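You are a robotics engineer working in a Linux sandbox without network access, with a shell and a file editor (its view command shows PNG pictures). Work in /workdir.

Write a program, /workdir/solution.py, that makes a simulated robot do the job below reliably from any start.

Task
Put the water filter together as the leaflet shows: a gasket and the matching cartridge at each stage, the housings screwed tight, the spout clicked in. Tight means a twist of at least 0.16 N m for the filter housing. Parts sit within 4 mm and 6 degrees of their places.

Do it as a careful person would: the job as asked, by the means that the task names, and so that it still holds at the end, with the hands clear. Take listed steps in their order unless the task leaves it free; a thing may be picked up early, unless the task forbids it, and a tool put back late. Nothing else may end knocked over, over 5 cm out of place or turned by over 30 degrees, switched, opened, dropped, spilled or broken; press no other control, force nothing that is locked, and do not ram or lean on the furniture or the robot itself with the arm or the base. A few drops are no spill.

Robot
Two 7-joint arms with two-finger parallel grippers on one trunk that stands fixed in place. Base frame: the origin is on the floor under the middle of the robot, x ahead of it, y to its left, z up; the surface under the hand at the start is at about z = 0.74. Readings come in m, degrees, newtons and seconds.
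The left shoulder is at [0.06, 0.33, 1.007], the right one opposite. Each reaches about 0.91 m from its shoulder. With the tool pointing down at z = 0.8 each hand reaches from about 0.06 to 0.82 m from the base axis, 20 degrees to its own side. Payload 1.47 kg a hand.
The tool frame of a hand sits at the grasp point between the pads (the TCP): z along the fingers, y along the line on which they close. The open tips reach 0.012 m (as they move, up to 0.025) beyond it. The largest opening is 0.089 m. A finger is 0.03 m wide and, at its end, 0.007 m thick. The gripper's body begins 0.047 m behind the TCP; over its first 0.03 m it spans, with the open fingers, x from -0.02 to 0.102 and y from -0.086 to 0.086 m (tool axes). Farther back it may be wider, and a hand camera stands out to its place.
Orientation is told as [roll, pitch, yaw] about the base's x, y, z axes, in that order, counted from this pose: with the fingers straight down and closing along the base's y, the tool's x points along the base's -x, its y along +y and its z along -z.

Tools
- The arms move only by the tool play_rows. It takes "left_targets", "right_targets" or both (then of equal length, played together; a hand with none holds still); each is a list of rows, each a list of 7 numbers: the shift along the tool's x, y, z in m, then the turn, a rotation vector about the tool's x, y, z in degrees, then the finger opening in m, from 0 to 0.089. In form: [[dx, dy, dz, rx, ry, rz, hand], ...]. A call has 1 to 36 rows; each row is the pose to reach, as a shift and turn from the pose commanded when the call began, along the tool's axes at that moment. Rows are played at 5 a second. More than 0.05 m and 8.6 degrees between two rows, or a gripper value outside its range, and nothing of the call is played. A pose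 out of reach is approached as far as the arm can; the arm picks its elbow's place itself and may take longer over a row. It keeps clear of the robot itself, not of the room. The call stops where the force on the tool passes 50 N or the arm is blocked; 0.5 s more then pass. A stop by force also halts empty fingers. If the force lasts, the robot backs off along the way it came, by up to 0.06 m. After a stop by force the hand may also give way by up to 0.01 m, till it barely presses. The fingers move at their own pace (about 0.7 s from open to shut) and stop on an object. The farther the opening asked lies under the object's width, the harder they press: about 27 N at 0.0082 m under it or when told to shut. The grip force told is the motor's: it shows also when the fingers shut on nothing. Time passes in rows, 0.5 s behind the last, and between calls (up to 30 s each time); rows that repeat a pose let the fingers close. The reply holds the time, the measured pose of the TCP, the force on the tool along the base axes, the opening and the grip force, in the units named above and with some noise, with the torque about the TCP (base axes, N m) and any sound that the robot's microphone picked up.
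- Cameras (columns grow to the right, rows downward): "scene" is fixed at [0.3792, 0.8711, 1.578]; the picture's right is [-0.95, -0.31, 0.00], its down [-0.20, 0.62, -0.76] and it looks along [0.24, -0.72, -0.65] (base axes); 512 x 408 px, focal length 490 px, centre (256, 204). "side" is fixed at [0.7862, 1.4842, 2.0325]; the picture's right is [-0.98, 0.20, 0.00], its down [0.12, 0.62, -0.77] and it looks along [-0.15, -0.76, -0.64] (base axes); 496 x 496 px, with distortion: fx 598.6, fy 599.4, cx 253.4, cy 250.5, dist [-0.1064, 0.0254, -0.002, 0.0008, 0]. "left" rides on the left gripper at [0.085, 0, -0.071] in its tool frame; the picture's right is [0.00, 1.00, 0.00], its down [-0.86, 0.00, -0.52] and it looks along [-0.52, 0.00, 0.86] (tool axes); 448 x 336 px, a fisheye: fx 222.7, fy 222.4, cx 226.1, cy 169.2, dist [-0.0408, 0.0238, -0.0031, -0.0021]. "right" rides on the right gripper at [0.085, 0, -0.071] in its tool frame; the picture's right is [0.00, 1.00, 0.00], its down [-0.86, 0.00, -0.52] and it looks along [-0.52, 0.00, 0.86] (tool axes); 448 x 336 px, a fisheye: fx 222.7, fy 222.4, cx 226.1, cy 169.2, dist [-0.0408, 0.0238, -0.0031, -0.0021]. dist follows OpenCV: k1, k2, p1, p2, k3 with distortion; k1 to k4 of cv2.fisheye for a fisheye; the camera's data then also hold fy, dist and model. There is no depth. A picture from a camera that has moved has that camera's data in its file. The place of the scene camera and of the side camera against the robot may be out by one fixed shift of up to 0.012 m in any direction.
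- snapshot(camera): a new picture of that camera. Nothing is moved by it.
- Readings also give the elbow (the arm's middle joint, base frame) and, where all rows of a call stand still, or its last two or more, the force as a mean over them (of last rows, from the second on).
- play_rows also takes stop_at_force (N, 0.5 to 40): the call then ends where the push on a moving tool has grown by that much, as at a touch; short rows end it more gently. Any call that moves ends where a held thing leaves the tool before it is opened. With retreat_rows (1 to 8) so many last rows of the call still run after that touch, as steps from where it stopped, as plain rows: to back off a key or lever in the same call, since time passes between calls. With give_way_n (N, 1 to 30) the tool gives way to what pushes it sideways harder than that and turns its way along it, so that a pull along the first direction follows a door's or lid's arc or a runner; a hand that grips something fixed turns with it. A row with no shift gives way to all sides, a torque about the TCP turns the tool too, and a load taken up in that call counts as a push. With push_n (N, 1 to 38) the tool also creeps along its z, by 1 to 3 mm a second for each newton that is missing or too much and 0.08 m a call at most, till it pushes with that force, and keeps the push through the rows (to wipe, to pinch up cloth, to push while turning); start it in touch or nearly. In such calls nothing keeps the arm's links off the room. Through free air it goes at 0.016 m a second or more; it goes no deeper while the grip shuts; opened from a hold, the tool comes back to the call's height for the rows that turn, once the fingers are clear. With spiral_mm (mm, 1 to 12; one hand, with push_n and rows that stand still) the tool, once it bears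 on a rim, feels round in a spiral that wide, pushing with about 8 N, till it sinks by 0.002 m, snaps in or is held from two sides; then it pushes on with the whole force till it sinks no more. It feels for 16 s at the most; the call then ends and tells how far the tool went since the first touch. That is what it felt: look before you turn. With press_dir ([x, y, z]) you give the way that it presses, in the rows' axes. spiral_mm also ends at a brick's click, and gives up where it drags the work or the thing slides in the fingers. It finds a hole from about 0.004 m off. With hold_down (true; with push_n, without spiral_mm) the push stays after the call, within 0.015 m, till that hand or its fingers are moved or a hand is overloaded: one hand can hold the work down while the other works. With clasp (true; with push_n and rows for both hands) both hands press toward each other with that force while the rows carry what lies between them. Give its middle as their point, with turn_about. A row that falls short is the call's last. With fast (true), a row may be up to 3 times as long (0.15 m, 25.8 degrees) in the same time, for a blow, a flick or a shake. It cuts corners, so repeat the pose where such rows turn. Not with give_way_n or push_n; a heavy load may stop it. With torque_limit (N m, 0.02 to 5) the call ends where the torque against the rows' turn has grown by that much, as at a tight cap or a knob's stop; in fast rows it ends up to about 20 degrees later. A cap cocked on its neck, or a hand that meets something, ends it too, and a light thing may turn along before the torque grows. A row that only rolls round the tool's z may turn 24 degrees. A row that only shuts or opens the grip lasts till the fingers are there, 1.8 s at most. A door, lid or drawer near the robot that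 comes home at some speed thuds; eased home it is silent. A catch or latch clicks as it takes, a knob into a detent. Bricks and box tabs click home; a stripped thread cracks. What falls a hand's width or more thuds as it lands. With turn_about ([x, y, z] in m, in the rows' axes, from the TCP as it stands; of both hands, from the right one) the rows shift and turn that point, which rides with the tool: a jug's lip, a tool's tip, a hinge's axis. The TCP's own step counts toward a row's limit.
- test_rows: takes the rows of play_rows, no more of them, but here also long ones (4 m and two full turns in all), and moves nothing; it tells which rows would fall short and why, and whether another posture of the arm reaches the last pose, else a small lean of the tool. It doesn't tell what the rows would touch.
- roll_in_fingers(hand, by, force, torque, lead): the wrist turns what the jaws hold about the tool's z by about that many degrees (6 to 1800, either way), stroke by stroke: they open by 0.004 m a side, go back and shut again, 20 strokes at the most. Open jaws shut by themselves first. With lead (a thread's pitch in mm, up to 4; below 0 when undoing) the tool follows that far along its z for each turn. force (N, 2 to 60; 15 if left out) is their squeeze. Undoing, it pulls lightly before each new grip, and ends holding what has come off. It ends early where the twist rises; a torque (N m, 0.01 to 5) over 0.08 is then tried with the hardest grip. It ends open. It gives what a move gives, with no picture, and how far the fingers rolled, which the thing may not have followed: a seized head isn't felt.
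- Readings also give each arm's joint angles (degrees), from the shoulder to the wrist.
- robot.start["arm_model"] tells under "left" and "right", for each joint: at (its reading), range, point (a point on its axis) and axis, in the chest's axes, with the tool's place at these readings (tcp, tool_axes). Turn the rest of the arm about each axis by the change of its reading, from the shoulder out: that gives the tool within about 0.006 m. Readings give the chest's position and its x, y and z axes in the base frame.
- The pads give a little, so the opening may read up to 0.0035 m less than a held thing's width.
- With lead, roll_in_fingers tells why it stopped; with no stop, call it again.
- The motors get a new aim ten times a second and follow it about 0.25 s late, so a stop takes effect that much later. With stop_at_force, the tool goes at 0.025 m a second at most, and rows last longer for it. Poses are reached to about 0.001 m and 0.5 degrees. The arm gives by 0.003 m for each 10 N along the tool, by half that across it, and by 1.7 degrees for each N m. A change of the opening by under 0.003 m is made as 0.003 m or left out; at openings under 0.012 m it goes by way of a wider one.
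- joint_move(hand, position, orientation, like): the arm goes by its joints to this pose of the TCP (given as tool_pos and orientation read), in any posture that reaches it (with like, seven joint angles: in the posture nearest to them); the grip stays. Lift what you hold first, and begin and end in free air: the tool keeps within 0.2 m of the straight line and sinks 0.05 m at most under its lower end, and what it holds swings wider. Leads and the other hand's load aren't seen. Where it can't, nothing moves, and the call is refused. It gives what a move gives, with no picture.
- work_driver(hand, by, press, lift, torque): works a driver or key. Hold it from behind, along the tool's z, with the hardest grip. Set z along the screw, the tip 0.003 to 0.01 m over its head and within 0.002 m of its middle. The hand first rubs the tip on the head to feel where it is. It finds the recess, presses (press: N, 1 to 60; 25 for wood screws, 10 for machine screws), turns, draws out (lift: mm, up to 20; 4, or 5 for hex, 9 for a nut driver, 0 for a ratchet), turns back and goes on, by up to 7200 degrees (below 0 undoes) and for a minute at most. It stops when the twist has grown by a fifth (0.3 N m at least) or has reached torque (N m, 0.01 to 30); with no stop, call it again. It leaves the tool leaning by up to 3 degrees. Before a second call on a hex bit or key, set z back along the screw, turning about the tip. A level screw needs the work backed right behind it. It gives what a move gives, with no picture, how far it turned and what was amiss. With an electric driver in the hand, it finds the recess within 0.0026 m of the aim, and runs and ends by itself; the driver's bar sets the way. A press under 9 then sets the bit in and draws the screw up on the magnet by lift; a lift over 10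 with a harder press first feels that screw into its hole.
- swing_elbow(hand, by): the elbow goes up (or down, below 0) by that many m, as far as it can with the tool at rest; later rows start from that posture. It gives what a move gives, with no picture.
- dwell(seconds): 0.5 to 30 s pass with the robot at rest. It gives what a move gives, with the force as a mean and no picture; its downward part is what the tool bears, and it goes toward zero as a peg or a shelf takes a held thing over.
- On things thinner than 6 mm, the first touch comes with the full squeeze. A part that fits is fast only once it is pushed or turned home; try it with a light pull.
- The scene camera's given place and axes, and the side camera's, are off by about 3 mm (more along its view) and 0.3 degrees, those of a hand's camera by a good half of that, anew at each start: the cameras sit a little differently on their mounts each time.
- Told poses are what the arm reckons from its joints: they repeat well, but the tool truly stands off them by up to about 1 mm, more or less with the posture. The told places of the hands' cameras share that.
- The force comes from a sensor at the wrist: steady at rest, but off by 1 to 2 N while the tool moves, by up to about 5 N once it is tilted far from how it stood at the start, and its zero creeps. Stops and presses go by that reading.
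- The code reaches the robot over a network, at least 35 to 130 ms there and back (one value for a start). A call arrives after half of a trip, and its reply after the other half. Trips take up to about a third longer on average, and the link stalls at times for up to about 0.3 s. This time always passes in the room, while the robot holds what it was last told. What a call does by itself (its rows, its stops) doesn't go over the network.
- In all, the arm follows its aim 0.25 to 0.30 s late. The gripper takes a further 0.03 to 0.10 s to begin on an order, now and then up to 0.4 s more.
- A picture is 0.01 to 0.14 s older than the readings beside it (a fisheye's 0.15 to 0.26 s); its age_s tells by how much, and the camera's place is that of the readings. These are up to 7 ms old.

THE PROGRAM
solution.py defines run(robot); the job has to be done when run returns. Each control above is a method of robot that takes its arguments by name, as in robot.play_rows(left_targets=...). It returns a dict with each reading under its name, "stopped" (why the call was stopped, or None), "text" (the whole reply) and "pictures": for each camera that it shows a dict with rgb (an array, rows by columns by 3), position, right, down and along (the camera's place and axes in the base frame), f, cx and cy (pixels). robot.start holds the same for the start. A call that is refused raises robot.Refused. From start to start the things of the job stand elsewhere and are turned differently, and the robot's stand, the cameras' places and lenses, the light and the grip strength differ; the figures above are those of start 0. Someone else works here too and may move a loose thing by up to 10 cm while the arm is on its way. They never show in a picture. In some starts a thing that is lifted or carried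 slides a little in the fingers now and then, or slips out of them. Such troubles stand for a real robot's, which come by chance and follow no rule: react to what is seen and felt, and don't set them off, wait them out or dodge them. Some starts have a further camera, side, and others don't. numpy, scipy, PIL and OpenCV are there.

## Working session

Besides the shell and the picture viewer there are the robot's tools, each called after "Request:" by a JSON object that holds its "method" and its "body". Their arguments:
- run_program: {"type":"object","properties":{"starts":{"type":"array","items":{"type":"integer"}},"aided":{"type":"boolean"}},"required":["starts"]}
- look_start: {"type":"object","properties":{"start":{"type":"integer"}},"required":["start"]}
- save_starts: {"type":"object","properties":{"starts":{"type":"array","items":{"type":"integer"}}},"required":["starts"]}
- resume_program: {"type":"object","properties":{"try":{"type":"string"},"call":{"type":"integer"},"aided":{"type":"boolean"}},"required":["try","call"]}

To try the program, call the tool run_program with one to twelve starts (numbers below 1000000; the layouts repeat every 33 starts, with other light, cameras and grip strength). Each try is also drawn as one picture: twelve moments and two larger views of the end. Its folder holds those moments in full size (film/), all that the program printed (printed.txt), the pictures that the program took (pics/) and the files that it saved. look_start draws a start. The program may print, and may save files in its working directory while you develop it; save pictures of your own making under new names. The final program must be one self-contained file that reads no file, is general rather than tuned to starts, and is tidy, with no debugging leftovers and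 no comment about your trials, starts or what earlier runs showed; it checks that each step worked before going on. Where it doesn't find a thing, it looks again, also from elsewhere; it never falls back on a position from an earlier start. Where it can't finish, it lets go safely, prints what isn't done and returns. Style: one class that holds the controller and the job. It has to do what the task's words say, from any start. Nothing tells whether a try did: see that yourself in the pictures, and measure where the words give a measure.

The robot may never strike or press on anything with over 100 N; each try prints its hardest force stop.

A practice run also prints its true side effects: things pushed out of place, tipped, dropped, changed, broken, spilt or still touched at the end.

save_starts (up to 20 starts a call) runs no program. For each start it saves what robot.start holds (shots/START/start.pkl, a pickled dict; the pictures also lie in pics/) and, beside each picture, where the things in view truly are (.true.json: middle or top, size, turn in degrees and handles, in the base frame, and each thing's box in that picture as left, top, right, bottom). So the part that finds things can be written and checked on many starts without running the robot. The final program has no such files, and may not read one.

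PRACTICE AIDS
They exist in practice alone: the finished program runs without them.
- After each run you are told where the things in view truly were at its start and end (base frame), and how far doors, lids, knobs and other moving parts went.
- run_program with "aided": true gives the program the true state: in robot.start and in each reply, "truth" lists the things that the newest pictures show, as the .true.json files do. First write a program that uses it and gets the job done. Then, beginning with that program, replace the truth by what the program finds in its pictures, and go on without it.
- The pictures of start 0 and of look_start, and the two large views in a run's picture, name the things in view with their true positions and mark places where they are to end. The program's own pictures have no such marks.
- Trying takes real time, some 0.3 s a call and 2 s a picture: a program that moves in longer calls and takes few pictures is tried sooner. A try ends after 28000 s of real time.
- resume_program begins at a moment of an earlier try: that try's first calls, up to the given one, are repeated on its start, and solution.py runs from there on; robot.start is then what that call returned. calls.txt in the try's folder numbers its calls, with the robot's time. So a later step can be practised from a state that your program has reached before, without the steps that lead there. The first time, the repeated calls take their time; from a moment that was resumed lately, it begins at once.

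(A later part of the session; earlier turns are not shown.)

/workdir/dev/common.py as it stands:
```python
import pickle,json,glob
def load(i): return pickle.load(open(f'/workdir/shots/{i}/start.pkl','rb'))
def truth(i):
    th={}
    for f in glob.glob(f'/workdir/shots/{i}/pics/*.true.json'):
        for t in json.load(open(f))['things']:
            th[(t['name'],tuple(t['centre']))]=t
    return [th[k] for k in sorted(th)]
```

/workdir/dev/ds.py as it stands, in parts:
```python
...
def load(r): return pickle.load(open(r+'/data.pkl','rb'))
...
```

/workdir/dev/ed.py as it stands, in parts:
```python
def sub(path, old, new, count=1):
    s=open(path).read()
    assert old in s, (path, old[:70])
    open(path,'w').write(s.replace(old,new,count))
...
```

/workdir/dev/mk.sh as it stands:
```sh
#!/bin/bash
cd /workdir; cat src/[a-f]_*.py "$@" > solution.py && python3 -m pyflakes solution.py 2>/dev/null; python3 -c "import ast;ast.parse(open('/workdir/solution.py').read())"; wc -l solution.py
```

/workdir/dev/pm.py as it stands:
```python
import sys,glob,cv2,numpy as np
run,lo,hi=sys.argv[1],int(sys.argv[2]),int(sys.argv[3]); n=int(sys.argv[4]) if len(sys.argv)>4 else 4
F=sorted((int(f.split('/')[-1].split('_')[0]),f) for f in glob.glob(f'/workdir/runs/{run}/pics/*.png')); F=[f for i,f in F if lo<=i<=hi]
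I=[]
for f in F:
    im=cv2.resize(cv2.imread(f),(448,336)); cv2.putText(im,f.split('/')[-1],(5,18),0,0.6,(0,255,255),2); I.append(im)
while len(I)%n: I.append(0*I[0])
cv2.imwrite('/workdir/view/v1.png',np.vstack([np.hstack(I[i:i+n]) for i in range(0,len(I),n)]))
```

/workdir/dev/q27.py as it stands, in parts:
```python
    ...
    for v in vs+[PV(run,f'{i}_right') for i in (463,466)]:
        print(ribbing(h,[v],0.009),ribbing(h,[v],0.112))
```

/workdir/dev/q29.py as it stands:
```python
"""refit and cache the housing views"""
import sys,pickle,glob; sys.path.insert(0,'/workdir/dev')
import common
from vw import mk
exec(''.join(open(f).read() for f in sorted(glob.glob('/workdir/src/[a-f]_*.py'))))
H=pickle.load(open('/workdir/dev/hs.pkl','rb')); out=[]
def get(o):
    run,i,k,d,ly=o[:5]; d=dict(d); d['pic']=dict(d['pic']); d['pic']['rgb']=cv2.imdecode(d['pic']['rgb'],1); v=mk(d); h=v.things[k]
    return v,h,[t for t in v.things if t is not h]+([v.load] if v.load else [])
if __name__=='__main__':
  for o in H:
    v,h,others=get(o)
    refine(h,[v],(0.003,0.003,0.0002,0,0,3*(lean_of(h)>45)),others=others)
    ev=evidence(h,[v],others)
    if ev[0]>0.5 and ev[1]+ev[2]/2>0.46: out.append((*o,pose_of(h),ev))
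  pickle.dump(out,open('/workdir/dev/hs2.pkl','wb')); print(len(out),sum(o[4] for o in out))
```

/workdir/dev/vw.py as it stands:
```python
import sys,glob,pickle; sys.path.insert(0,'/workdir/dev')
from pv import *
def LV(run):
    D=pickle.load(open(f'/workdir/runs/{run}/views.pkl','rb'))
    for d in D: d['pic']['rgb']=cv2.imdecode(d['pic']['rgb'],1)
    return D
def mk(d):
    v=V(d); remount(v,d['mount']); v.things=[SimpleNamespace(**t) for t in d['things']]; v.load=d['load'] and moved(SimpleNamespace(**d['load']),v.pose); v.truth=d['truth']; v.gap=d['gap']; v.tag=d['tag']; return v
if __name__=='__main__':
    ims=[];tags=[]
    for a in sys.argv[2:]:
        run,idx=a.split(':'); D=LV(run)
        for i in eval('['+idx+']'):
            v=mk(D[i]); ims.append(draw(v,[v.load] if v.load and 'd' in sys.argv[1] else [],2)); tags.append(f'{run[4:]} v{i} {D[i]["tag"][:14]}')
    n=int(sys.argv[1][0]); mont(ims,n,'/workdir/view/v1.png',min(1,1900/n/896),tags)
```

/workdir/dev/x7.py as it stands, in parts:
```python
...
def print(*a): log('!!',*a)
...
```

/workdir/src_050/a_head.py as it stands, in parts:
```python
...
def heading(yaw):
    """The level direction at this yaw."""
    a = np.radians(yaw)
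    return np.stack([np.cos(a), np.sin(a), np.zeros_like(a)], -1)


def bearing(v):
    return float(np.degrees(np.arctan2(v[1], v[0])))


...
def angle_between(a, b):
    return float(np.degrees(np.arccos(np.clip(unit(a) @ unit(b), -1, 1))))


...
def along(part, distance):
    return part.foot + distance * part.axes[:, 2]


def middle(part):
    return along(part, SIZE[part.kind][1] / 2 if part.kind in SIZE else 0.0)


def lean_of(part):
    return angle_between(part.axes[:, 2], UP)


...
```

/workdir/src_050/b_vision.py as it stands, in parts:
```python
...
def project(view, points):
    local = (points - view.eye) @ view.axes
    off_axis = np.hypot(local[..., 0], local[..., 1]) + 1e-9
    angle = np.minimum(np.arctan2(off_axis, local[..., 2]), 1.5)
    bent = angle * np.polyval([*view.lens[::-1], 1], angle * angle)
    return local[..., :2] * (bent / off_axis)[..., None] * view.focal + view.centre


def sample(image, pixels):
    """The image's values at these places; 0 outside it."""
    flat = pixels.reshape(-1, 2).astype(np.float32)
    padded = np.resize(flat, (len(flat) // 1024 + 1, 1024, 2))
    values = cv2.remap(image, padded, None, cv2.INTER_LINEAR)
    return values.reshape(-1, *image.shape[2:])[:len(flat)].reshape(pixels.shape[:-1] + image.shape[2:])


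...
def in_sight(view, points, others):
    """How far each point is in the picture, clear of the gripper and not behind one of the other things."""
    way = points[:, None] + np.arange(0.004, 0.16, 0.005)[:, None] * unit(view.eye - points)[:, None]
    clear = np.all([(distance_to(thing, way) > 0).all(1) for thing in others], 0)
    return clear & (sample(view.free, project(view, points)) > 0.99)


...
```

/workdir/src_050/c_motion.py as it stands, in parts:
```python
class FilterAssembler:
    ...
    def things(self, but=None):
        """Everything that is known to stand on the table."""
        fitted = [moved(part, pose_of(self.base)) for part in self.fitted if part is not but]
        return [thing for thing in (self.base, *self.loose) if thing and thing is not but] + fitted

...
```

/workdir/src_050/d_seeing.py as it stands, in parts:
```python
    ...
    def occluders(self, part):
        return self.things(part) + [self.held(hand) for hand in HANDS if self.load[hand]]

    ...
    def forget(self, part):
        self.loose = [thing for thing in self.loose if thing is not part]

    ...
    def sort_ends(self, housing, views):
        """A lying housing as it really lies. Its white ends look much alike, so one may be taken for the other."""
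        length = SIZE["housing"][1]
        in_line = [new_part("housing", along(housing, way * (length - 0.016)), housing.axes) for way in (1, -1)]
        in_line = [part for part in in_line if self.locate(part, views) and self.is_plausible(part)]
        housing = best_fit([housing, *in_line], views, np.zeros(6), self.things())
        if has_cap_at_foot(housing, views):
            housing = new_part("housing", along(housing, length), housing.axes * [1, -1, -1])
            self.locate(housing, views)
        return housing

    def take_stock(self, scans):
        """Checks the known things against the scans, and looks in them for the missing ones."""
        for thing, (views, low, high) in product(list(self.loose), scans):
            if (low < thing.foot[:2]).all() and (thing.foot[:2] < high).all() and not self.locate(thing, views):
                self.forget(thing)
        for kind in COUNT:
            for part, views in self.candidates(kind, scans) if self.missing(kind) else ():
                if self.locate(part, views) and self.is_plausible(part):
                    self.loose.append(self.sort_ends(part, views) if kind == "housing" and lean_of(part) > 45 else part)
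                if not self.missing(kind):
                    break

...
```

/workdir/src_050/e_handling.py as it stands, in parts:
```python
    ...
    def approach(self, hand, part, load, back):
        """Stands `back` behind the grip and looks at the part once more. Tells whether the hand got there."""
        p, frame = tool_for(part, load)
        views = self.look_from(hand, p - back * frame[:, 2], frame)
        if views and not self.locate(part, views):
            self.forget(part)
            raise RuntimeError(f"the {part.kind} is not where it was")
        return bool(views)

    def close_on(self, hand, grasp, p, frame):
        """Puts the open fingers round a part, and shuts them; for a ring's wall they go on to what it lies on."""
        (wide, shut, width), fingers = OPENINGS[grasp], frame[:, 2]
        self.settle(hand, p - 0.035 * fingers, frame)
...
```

View /workdir/view/v1.png

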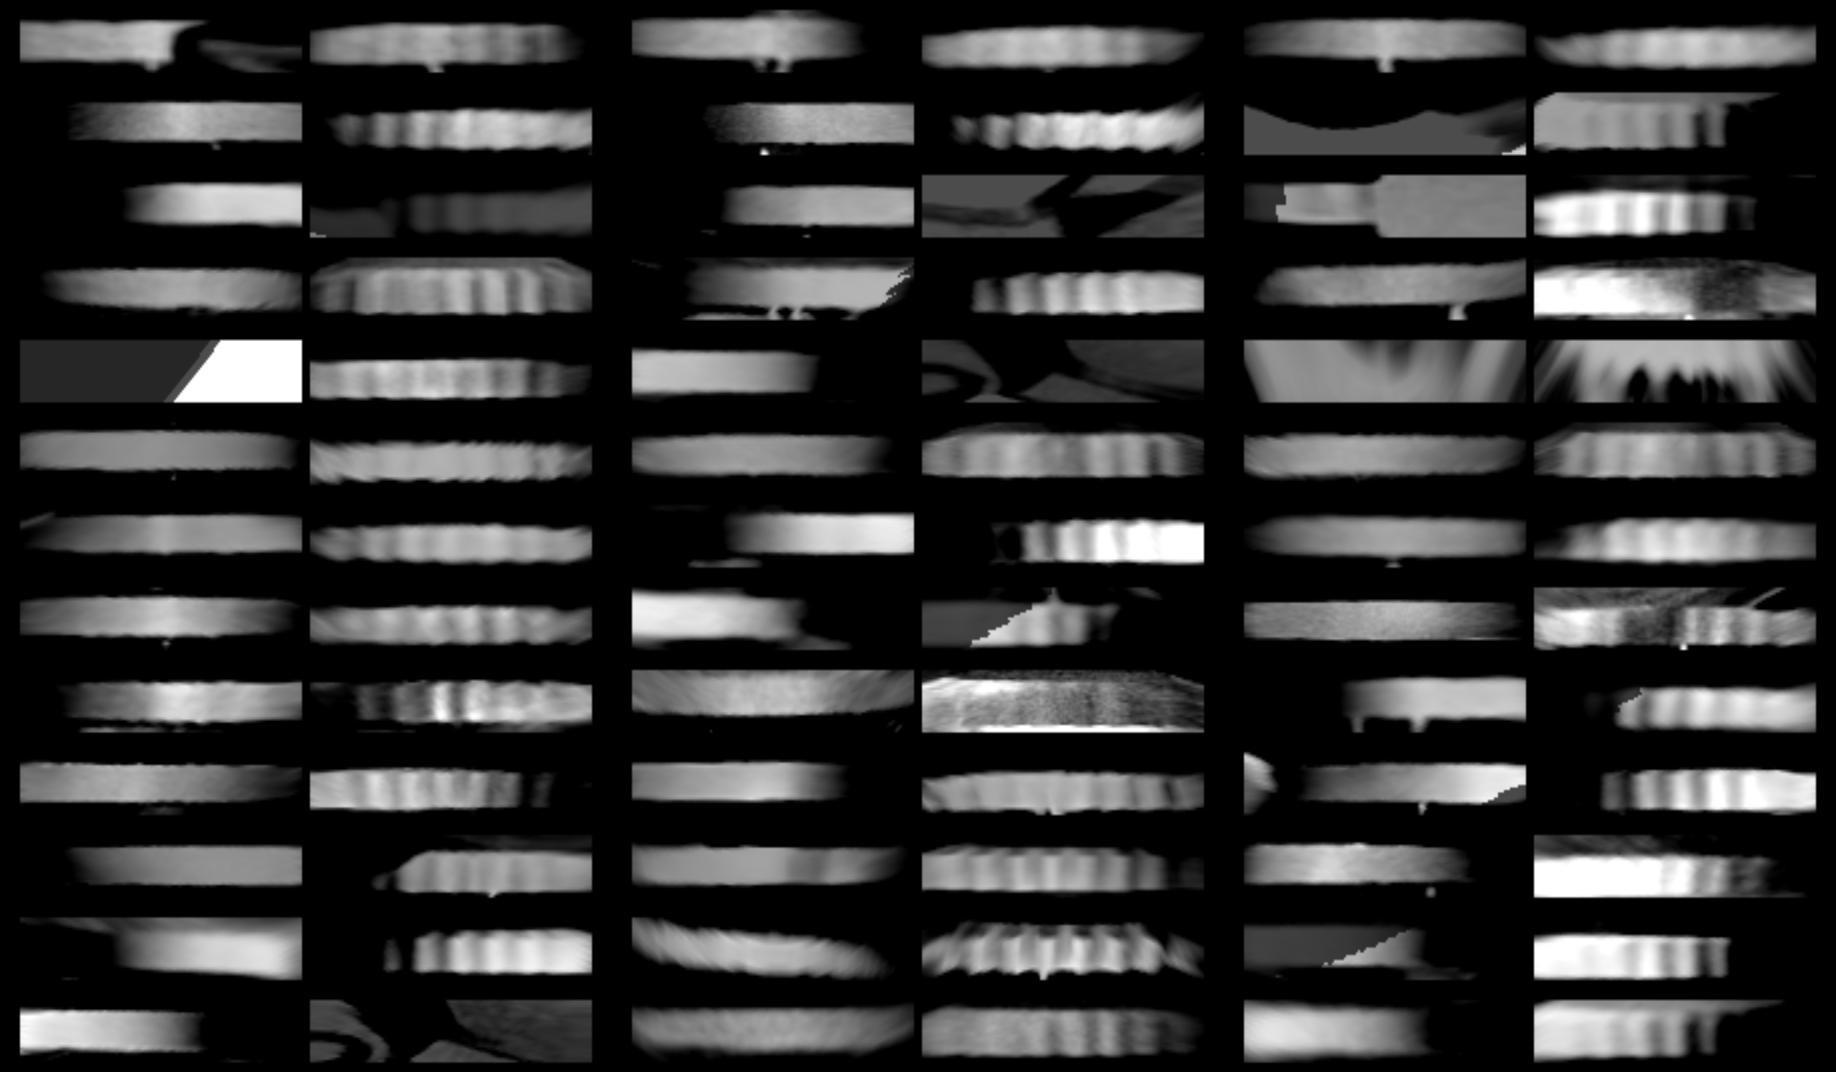

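```bash
cd /workdir && cat > dev/q33.py <<'E'
import pickle,numpy as np,itertools
from scipy.ndimage import gaussian_filter1d as g
np.set_printoptions(precision=1,suppress=True,linewidth=200)
O=pickle.load(open('/workdir/dev/hs4.pkl','rb')); A=np.arange(-70,71,1.0)
def meas(b,rows,half,s1,s2,q):
    s,f,seen=b; ok=f[rows].all(0)&seen
    p=np.median(s[rows],0) if MED else s[rows].mean(0)
    rip=p-g(p,s1); rip=rip-g(rip,s1)
    amp=abs(g(rip*np.cos(22*np.radians(A)),s2)+1j*g(rip*np.sin(22*np.radians(A)),s2))
    ok=(g(ok*1.0,s2)>0.95)&(abs(A)<=half)
    return np.percentile(amp[ok],q) if ok.sum()>25 else np.nan
if __name__=='__main__':
  res=[]
  for MED,rows,half,s1,s2,q in itertools.product((0,),(slice(9,16),slice(10,15),slice(8,18)),(40,50),(4,),(6,9,12),(25,35,50)):
    M=np.array([[meas(b,rows,half,s1,s2,q) for b in o[4]] for o in O]); ok=~np.isnan(M).any(1); r=np.log(M[ok,1]/M[ok,0])
    res.append((np.percentile(r,3),ok.sum(),(r<0).sum(),np.percentile(r,[1,10,50]),(MED,rows,half,s1,s2,q),np.log(M[-5:,1]/M[-5:,0])))
  for r in sorted(res,key=lambda r:-r[0])[:14]: print(*r)
E
time python3 dev/q33.py
```

```text
1.2232509522359323 302 1 [0.5 1.7 2.8] (0, slice(9, 16, None), 40, 4, 12, 50) [nan 1.  0.9 2.2 1.7]
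1.184406436925649 302 1 [0.6 1.7 2.7] (0, slice(8, 18, None), 40, 4, 12, 50) [nan 0.9 0.8 2.3 2. ]
1.180716513051111 324 1 [0.6 1.6 2.7] (0, slice(9, 16, None), 50, 4, 12, 50) [1.  1.2 0.9 2.2 1.7]
1.1049438507266305 326 0 [0.5 1.6 2.6] (0, slice(10, 15, None), 50, 4, 12, 50) [1.2 1.1 1.  2.  1.5]
1.088971010152819 330 1 [0.6 1.5 2.6] (0, slice(8, 18, None), 50, 4, 6, 50) [1.1 1.2 1.  2.6 1.7]
1.0846527270259307 328 1 [0.7 1.6 2.6] (0, slice(9, 16, None), 50, 4, 9, 50) [1.1 1.1 1.  2.1 1.6]
1.0846217595564116 320 2 [0.8 1.7 2.7] (0, slice(8, 18, None), 50, 4, 12, 50) [0.8 1.1 0.8 2.3 2. ]
1.078677784504275 302 1 [0.5 1.7 2.8] (0, slice(9, 16, None), 40, 4, 12, 35) [nan 1.1 0.9 2.2 1.7]
1.047106846703555 327 1 [0.8 1.7 2.6] (0, slice(8, 18, None), 50, 4, 9, 50) [1.  1.  1.  2.4 1.9]
1.0466796512348122 329 0 [0.5 1.6 2.6] (0, slice(10, 15, None), 50, 4, 9, 50) [1.3 1.  1.  1.9 1.5]
1.0382143975579496 331 0 [0.4 1.6 2.5] (0, slice(9, 16, None), 50, 4, 6, 50) [1.2 1.2 1.  2.2 1.6]
1.0315315933771172 328 1 [0.2 1.6 2.6] (0, slice(9, 16, None), 50, 4, 9, 35) [1.  1.3 1.1 2.3 1.7]
1.0266369072207695 329 0 [0.3 1.5 2.6] (0, slice(10, 15, None), 50, 4, 9, 35) [1.2 1.1 1.2 1.9 1.5]
1.0256188331541847 302 1 [0.5 1.5 2.7] (0, slice(8, 18, None), 40, 4, 12, 25) [nan 1.2 0.9 2.1 1.6]
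real	0m9.031s
user	0m9.152s
sys	0m0.048s
```

```bash
cd /workdir && python3 -c "import scipy; print(scipy.__version__)"; cat > dev/q34.py <<'E'
import sys; sys.path.insert(0,'/workdir/dev')
from q29 import *
np.set_printoptions(precision=1,suppress=True,linewidth=200)
def ribbing(housing, view, height, others):
    angles = bearing((view.eye - along(housing, height)) @ housing.axes) + np.arange(-70, 71)
    line = along(housing, height) + 0.0285 * heading(angles) @ housing.axes.T
    band = line + np.linspace(-0.003, 0.003, 7)[:, None, None] * housing.axes[:, 2]
    ripple = np.log(sample(view.rgb, project(view, band)).mean((0, 2)) + 4)
    for _ in range(2):
        ripple = ripple - gaussian_filter1d(ripple, 4)
    depth = abs(gaussian_filter1d(ripple * np.exp(22j * np.radians(angles)), 12))[20:-20]
    seen = gaussian_filter1d(1.0 * in_sight(view, line, others), 12)[20:-20] > 0.95
    return np.log(np.median(depth[seen])+1e-6) if seen.sum() > 25 else np.nan
H=pickle.load(open('/workdir/dev/hs2.pkl','rb')); M=[]
for o in H:
    if not o[4]: continue
    v,h,others=get(o); h.foot,h.axes=o[5]
    M.append((np.linalg.norm(middle(h)-v.eye),angle_between(h.axes[:,2],middle(h)-v.eye),ribbing(h,v,0.008,others),ribbing(h,v,0.113,others),int(o[0][9:]),o[1],o[2]))
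np.save('/workdir/dev/hs5.npy',M)
E
python3 dev/q34.py; python3 - <<'E'
import numpy as np
np.set_printoptions(precision=1,suppress=True,linewidth=200)
M=np.load('/workdir/dev/hs5.npy'); P=[0,2,10,50,90,98,100]
for a,b in((0,.17),(.17,.25),(.25,.33),(.33,.5)):
    r=M[(M[:,0]>=a)&(M[:,0]<b)]; print(a,b,len(r)); print('  foot',np.nanpercentile(r[:,2],P),np.isnan(r[:,2]).sum()); print('  cap ',np.nanpercentile(r[:,3],P),np.isnan(r[:,3]).sum()); print('  diff',np.nanpercentile(r[:,3]-r[:,2],P))
for T in(-6.4,-6.2,-6.0,-5.8):
    s=np.nan_to_num(M[:,3]-T)-np.nan_to_num(M[:,2]-T); print(T,np.sort(s)[:12])
s=np.nan_to_num(M[:,3]+6.2)-np.nan_to_num(M[:,2]+6.2); np.set_printoptions(precision=2); print(M[np.argsort(s)[:8]])
E
```

```text
1.16.1
0 0.17 40
  foot [-8.6 -8.3 -8.1 -7.4 -6.8 -6.3 -6.2] 0
  cap  [-7.6 -6.6 -5.6 -5.  -4.3 -3.9 -3.6] 0
  diff [-0.1  0.9  1.6  2.5  3.3  3.8  3.9]
0.17 0.25 95
  foot [-9.3 -9.2 -8.2 -7.3 -6.5 -5.3 -4.1] 1
  cap  [-7.3 -7.  -5.6 -4.6 -4.  -3.8 -3.7] 2
  diff [0.2 0.7 1.5 2.6 3.3 3.9 5. ]
0.25 0.33 181
  foot [-8.6 -8.4 -8.1 -7.4 -6.6 -6.2 -5.3] 16
  cap  [-6.9 -5.9 -5.3 -4.5 -4.  -3.8 -3.6] 33
  diff [0.5 1.4 1.8 2.7 3.6 4.  4.4]
0.33 0.5 93
  foot [-8.7 -8.5 -8.2 -7.4 -6.9 -6.3 -6. ] 7
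  cap  [-6.1 -6.  -5.4 -4.5 -4.1 -4.  -3.9] 25
  diff [1.4 1.5 1.9 2.8 3.4 3.8 4.3]
-6.4 [-0.1 -0.   0.   0.   0.1  0.1  0.2  0.2  0.4  0.4  0.4  0.5]
-6.2 [-0.1  0.   0.2  0.2  0.2  0.3  0.3  0.4  0.4  0.5  0.6  0.6]
-6.0 [-0.1  0.   0.2  0.4  0.4  0.4  0.5  0.5  0.5  0.6  0.7  0.7]
-5.8 [-0.1  0.   0.2  0.4  0.5  0.5  0.6  0.6  0.7  0.7  0.7  0.8]
[[  0.16 122.68  -7.45  -7.59 315.    86.     5.  ]
 [  0.36 131.55    nan    nan 101.    23.     5.  ]
 [  0.22 112.5   -7.34  -7.17 315.    85.     5.  ]
 [  0.26  76.37  -6.37    nan 157.    57.     5.  ]
 [  0.27 128.24  -6.41    nan 101.    50.     5.  ]
 [  0.37  42.7   -6.46    nan  27.    21.     5.  ]
 [  0.28 126.92  -6.54    nan 167.    50.     5.  ]
 [  0.19 170.17  -4.05  -3.66  17.    69.     8.  ]]
```

```bash
cd /workdir/dev && cat ed.py && python3 - <<'E'
from ed import *
s=open(B).read(); i=s.index('def ribbing(')
s=s[:i]+'''def ribbing(housing, view, height, others):
    """Above zero where the housing's band at this height shows the cap's 22 ribs, below where it is smooth."""
    angles = bearing((view.eye - along(housing, height)) @ housing.axes) + np.arange(-70, 71)
    line = along(housing, height) + 0.0285 * heading(angles) @ housing.axes.T
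    band = line + np.linspace(-0.003, 0.003, 7)[:, None, None] * housing.axes[:, 2]
    ripple = np.log(sample(view.rgb, project(view, band)).mean((0, 2)) + 4)
    for _ in range(2):
        ripple = ripple - gaussian_filter1d(ripple, 4)
    depth = abs(gaussian_filter1d(ripple * np.exp(22j * np.radians(angles)), 12))[20:-20]
    seen = gaussian_filter1d(1.0 * in_sight(view, line, others), 12)[20:-20] > 0.95
    return np.log(0.1 + np.median(depth[seen]) / 0.0028) if seen.sum() > 25 else 0.0


def has_cap_at_foot(housing, views, others):
    """Whether a lying housing has been taken for the wrong way round."""
    return sum(ribbing(housing, view, 0.008, others) - ribbing(housing, view, 0.113, others) for view in views) > 0


def is_lying_housing(part):
    return part.kind == "housing" and lean_of(part) > 45
'''
open(B,'w').write(s)
sub(D,"if has_cap_at_foot(housing, views):","if has_cap_at_foot(housing, views, self.things()):")
sub(D,'''if kind == "housing" and lean_of(part) > 45 else part)''','''if is_lying_housing(part) else part)''')
sub(E,'''            raise RuntimeError(f"the {part.kind} is not where it was")
        return bool(views)
''','''            raise RuntimeError(f"the {part.kind} is not where it was")
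        if is_lying_housing(part) and has_cap_at_foot(part, views, self.occluders(part)):
            self.forget(part)
            raise RuntimeError("the housing lies the other way round")
        return bool(views)
''')
E
cd /workdir; sed -i 's/print(ribbing(h,\[v\],0.009),ribbing(h,\[v\],0.112))/print(ribbing(h,v,0.008,s.things(h)),ribbing(h,v,0.113,s.things(h)))/' dev/q27.py; python3 dev/q27.py; tail -110 runs/050_start323/calls.txt | awk '{printf "%s:%s:%s ", $1,$2,substr($4,1,4)}'; python3 dev/pm.py 050_start323 500 700 4
```

```text
def sub(path, old, new, count=1):
    s=open(path).read()
    assert old in s, (path, old[:70])
    open(path,'w').write(s.replace(old,new,count))
def between(path, a, b, new):
    s=open(path).read(); i=s.index(a); j=s.index(b,i) if b else len(s)
    open(path,'w').write(s[:i]+new+s[j:])
A,B,C,D,E,F=['/workdir/src/'+n for n in('a_head.py','b_vision.py','c_motion.py','d_seeing.py','e_handling.py','f_job.py')]
tray [ 0.717 -0.36   0.74 ] [-0. -0.  1.] [0.988 0.726 0.837]
housing [ 0.742 -0.387  0.772] [-0.316 -0.949  0.01 ] [0.99  0.565 0.407]
spout [ 0.659 -0.326  0.836] [-0.039 -0.007  0.999] [0.993 0.583 0.307]
-0.5150645193807798 0.33557535700271784
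-0.9261371820151413 0.08946181735168958
-0.6750271164910128 0.22445749041132576
-0.8166936937381276 0.9496625500736774
-1.1738325477455365 1.0647869839473936
473:898.5:play 474:899.8:play 475:902.0:play 476:902.9:play 477:904.1:play 478:905.4:play 479:906.6:play 480:907.9:play 481:910.1:play 482:911.0:play 483:912.2:play 484:913.4:play 485:914.7:play 486:916.0:play 487:918.1:play 488:918.9:play 489:920.2:play 490:921.4:play 491:922.7:play 492:923.9:play 493:926.2:play 494:927.1:play 495:928.3:play 496:929.6:play 497:930.8:play 498:932.1:play 499:934.4:play 500:935.2:play 501:936.5:play 502:937.7:play 503:939.0:play 504:940.2:play 505:942.5:play 506:943.3:play 507:944.6:play 508:945.8:play 509:947.0:play 510:948.3:play 511:950.6:play 512:951.4:play 513:952.7:play 514:953.9:play 515:955.2:play 516:957.5:play 517:958.3:play 518:959.6:play 519:960.8:play 520:962.1:play 521:963.3:play 522:965.6:play 523:966.4:play 524:967.7:play 525:968.9:play 526:970.2:play 527:971.4:play 528:973.6:play 529:974.4:play 530:975.7:play 531:976.9:play 532:978.2:play 533:979.4:play 534:981.6:play 535:982.5:play 536:983.7:play 537:985.0:play 538:986.2:play 539:987.5:play 540:989.6:play 541:990.5:play 542:991.7:play 543:994.0:play 544:996.2:play 545:998.0:play 546:999.9:play 547:1001.7:play 548:1003.0:play 549:1004.8:play 550:1004.9:test 551:1006.0:play 552:1007.0:play 553:1007.1:snap 554:1007.3:snap 555:1007.5:test 556:1010.9:play 557:1011.0:snap 558:1011.2:test 559:1014.4:play 560:1022.4:play 561:1023.7:play 562:1024.9:play 563:1026.2:play 564:1027.4:play 565:1028.6:play 566:1029.9:play 567:1031.1:play 568:1034.7:play 569:1035.5:play 570:1036.8:play 571:1038.0:play 572:1039.3:play 573:1040.5:play 574:1042.8:play 575:1044.9:play 576:1046.7:play 577:1048.0:play 578:1050.0:play 579:1051.9:play 580:1052.0:snap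 581:1052.2:test 582:1055.0:play 
```

View /workdir/view/v1.png

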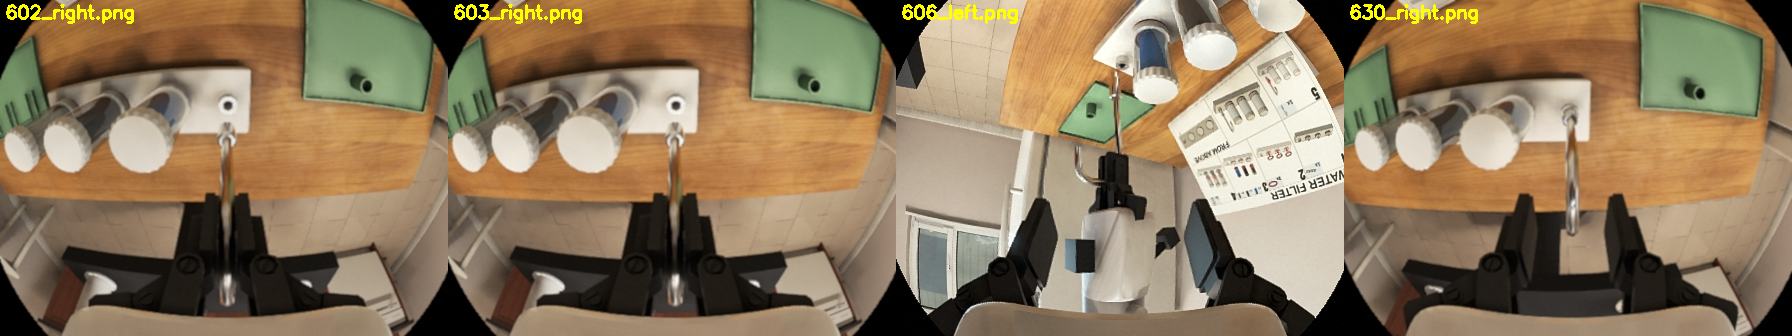

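```bash
cd /workdir; sed -n 395,475p runs/050_start323/calls.txt | awk '{printf "%s:%s:%s ", $1,$2,substr($4,1,4)}'; python3 dev/pm.py 050_start323 430 610 4
```

```text
395:723.0:play 396:723.2:test 397:724.6:play 398:728.5:play 399:730.1:play 400:730.3:snap 401:730.5:test 402:732.0:play 403:732.1:test 404:734.8:play 405:735.8:play 406:735.9:snap 407:737.3:play 408:738.5:play 409:739.8:play 410:741.0:play 411:745.9:play 412:749.4:play 413:751.0:play 414:752.8:play 415:753.0:snap 416:753.1:test 417:755.8:play 418:755.9:snap 419:757.4:play 420:758.6:play 421:759.9:play 422:761.1:play 423:763.7:play 424:765.7:play 425:835.8:roll 426:837.6:play 427:837.8:test 428:840.2:play 429:840.3:snap 430:840.5:test 431:841.9:play 432:842.0:snap 433:842.1:test 434:843.6:play 435:844.8:play 436:846.1:play 437:847.3:play 438:849.6:play 439:851.6:play 440:853.7:play 441:853.8:test 442:856.0:play 443:857.1:play 444:857.2:snap 445:857.4:snap 446:857.5:test 447:860.9:play 448:861.0:snap 449:861.2:test 450:864.5:play 451:867.2:play 452:868.5:play 453:872.1:play 454:872.9:play 455:874.1:play 456:875.4:play 457:876.6:play 458:877.9:play 459:880.1:play 460:880.9:play 461:882.2:play 462:883.4:play 463:884.7:play 464:885.9:play 465:888.2:play 466:889.1:play 467:890.3:play 468:891.6:play 469:894.0:play 470:894.8:play 471:896.1:play 472:897.3:play 473:898.5:play 474:899.8:play 475:902.0:play 
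```

View /workdir/view/v1.png

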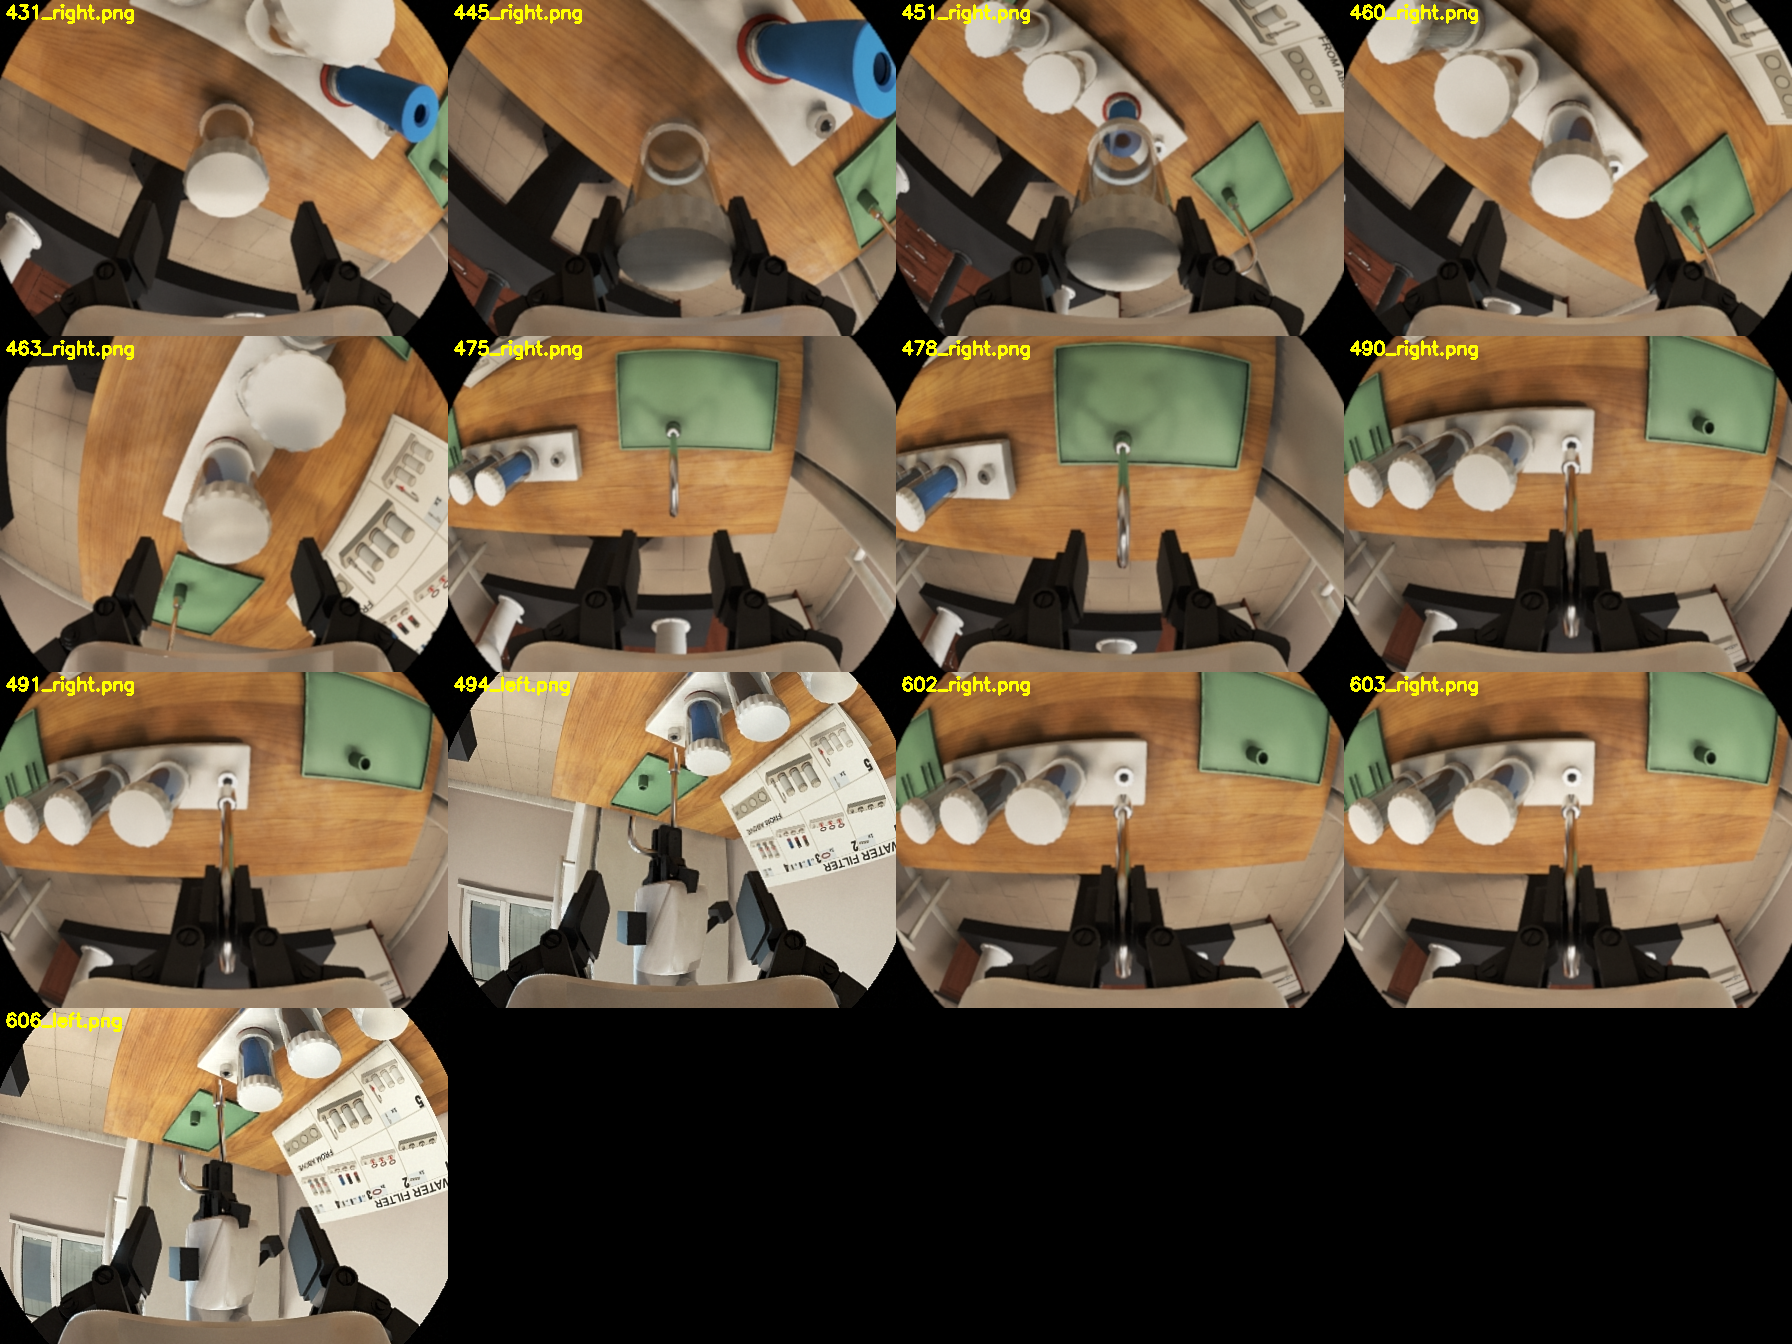

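```bash
cd /workdir; dev/mk.sh dev/dbg3.py; python3 -c "import ast;ast.parse(open('solution.py').read())"
```

```text
1705 solution.py
```

Request:
{"method": "run_program", "body": {"starts": [323,325], "aided": true}}

```text
start 323: the program ran to its end; ended at 907 s after 468 calls; force stops 0; side effects: none; picture: runs/051_start323/film.png
truly, at the start (base frame, m): rubber gasket middle [0.667, 0.404, 0.755], turned -87.0 degrees; sediment cartridge middle [0.767, 0.366, 0.791], turned 146.0 degrees; rubber gasket middle [0.672, 0.316, 0.755], turned -87.0 degrees; carbon cartridge middle [0.761, 0.233, 0.791], turned -87.0 degrees; rubber gasket middle [0.677, 0.228, 0.755], turned -87.0 degrees; mineral cartridge middle [0.747, 0.43, 0.791], turned 56.0 degrees; filter housing middle [0.754, -0.299, 0.804], turned -90.0 degrees; filter housing middle [0.754, -0.387, 0.804], turned -90.0 degrees; filter housing middle [0.716, -0.464, 0.773], turned 178.0 degrees; gooseneck spout middle [0.644, -0.343, 0.837], turned -90.0 degrees; filter base middle [0.645, -0.012, 0.772], turned -90.0 degrees
truly, at the end (base frame, m): rubber gasket middle [0.649, 0.108, 0.775], turned -138.0 degrees; sediment cartridge middle [0.65, 0.107, 0.835], turned 126.0 degrees; rubber gasket middle [0.646, 0.02, 0.775], turned -123.0 degrees; carbon cartridge middle [0.645, 0.02, 0.835], turned -122.0 degrees; rubber gasket middle [0.641, -0.068, 0.775], turned -107.0 degrees; mineral cartridge middle [0.641, -0.068, 0.835], turned 20.0 degrees; filter housing middle [0.649, 0.108, 0.838], turned -85.0 degrees; filter housing middle [0.645, 0.02, 0.838], turned -27.0 degrees; filter housing middle [0.641, -0.068, 0.838], turned -146.0 degrees; gooseneck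 spout middle [0.609, -0.143, 0.867], turned -91.0 degrees
The water filter is put together.

start 325: the program ran to its end; ended at 2010 s after 1430 calls; force stops 0; side effects: purifier jar0 on the floor; picture: runs/051_start325/film.png
truly, at the start (base frame, m): rubber gasket middle [0.67, 0.42, 0.755], turned -93.0 degrees; sediment cartridge middle [0.73, 0.345, 0.791], turned -156.0 degrees; rubber gasket middle [0.665, 0.332, 0.755], turned -93.0 degrees; carbon cartridge middle [0.726, 0.264, 0.791], turned 142.0 degrees; rubber gasket middle [0.661, 0.244, 0.755], turned -93.0 degrees; mineral cartridge middle [0.754, 0.415, 0.791], turned -93.0 degrees; filter housing middle [0.722, -0.262, 0.773], turned -176.0 degrees; filter housing middle [0.748, -0.355, 0.804], turned -80.0 degrees; filter housing middle [0.74, -0.447, 0.773], turned 174.0 degrees; gooseneck spout middle [0.632, -0.331, 0.837], turned -80.0 degrees
truly, at the end (base frame, m): rubber gasket middle [0.646, 0.106, 0.775], turned -136.0 degrees; sediment cartridge middle [0.645, 0.105, 0.835], turned 176.0 degrees; rubber gasket middle [0.644, 0.019, 0.775], turned -151.0 degrees; carbon cartridge middle [0.644, 0.018, 0.835], turned 118.0 degrees; rubber gasket middle [0.643, -0.07, 0.775], turned -16.0 degrees; mineral cartridge middle [0.643, -0.07, 0.835], turned -137.0 degrees; filter housing middle [0.473, 0.073, 0.029], turned -162.0 degrees; filter housing middle [0.646, 0.106, 0.838], turned -39.0 degrees; filter housing middle [0.644, 0.018, 0.838], turned -23.0 degrees; gooseneck spout middle [0.632, -0.331, 0.837], turned -80.0 degrees
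Trouble: the housing is not where it was.
Trouble: no housing is to be found.
Trouble: no housing is to be found.
Trouble: no housing is to be found.
Trouble: no housing is to be found.
Trouble: no housing is to be found.
Trouble: no housing is to be found.
Trouble: no housing is to be found.
Trouble: no housing is to be found.
Trouble: no housing is to be found.
Trouble: no housing is to be found.
Not done: put on the right housing, tighten the right housing, click the spout in.
```

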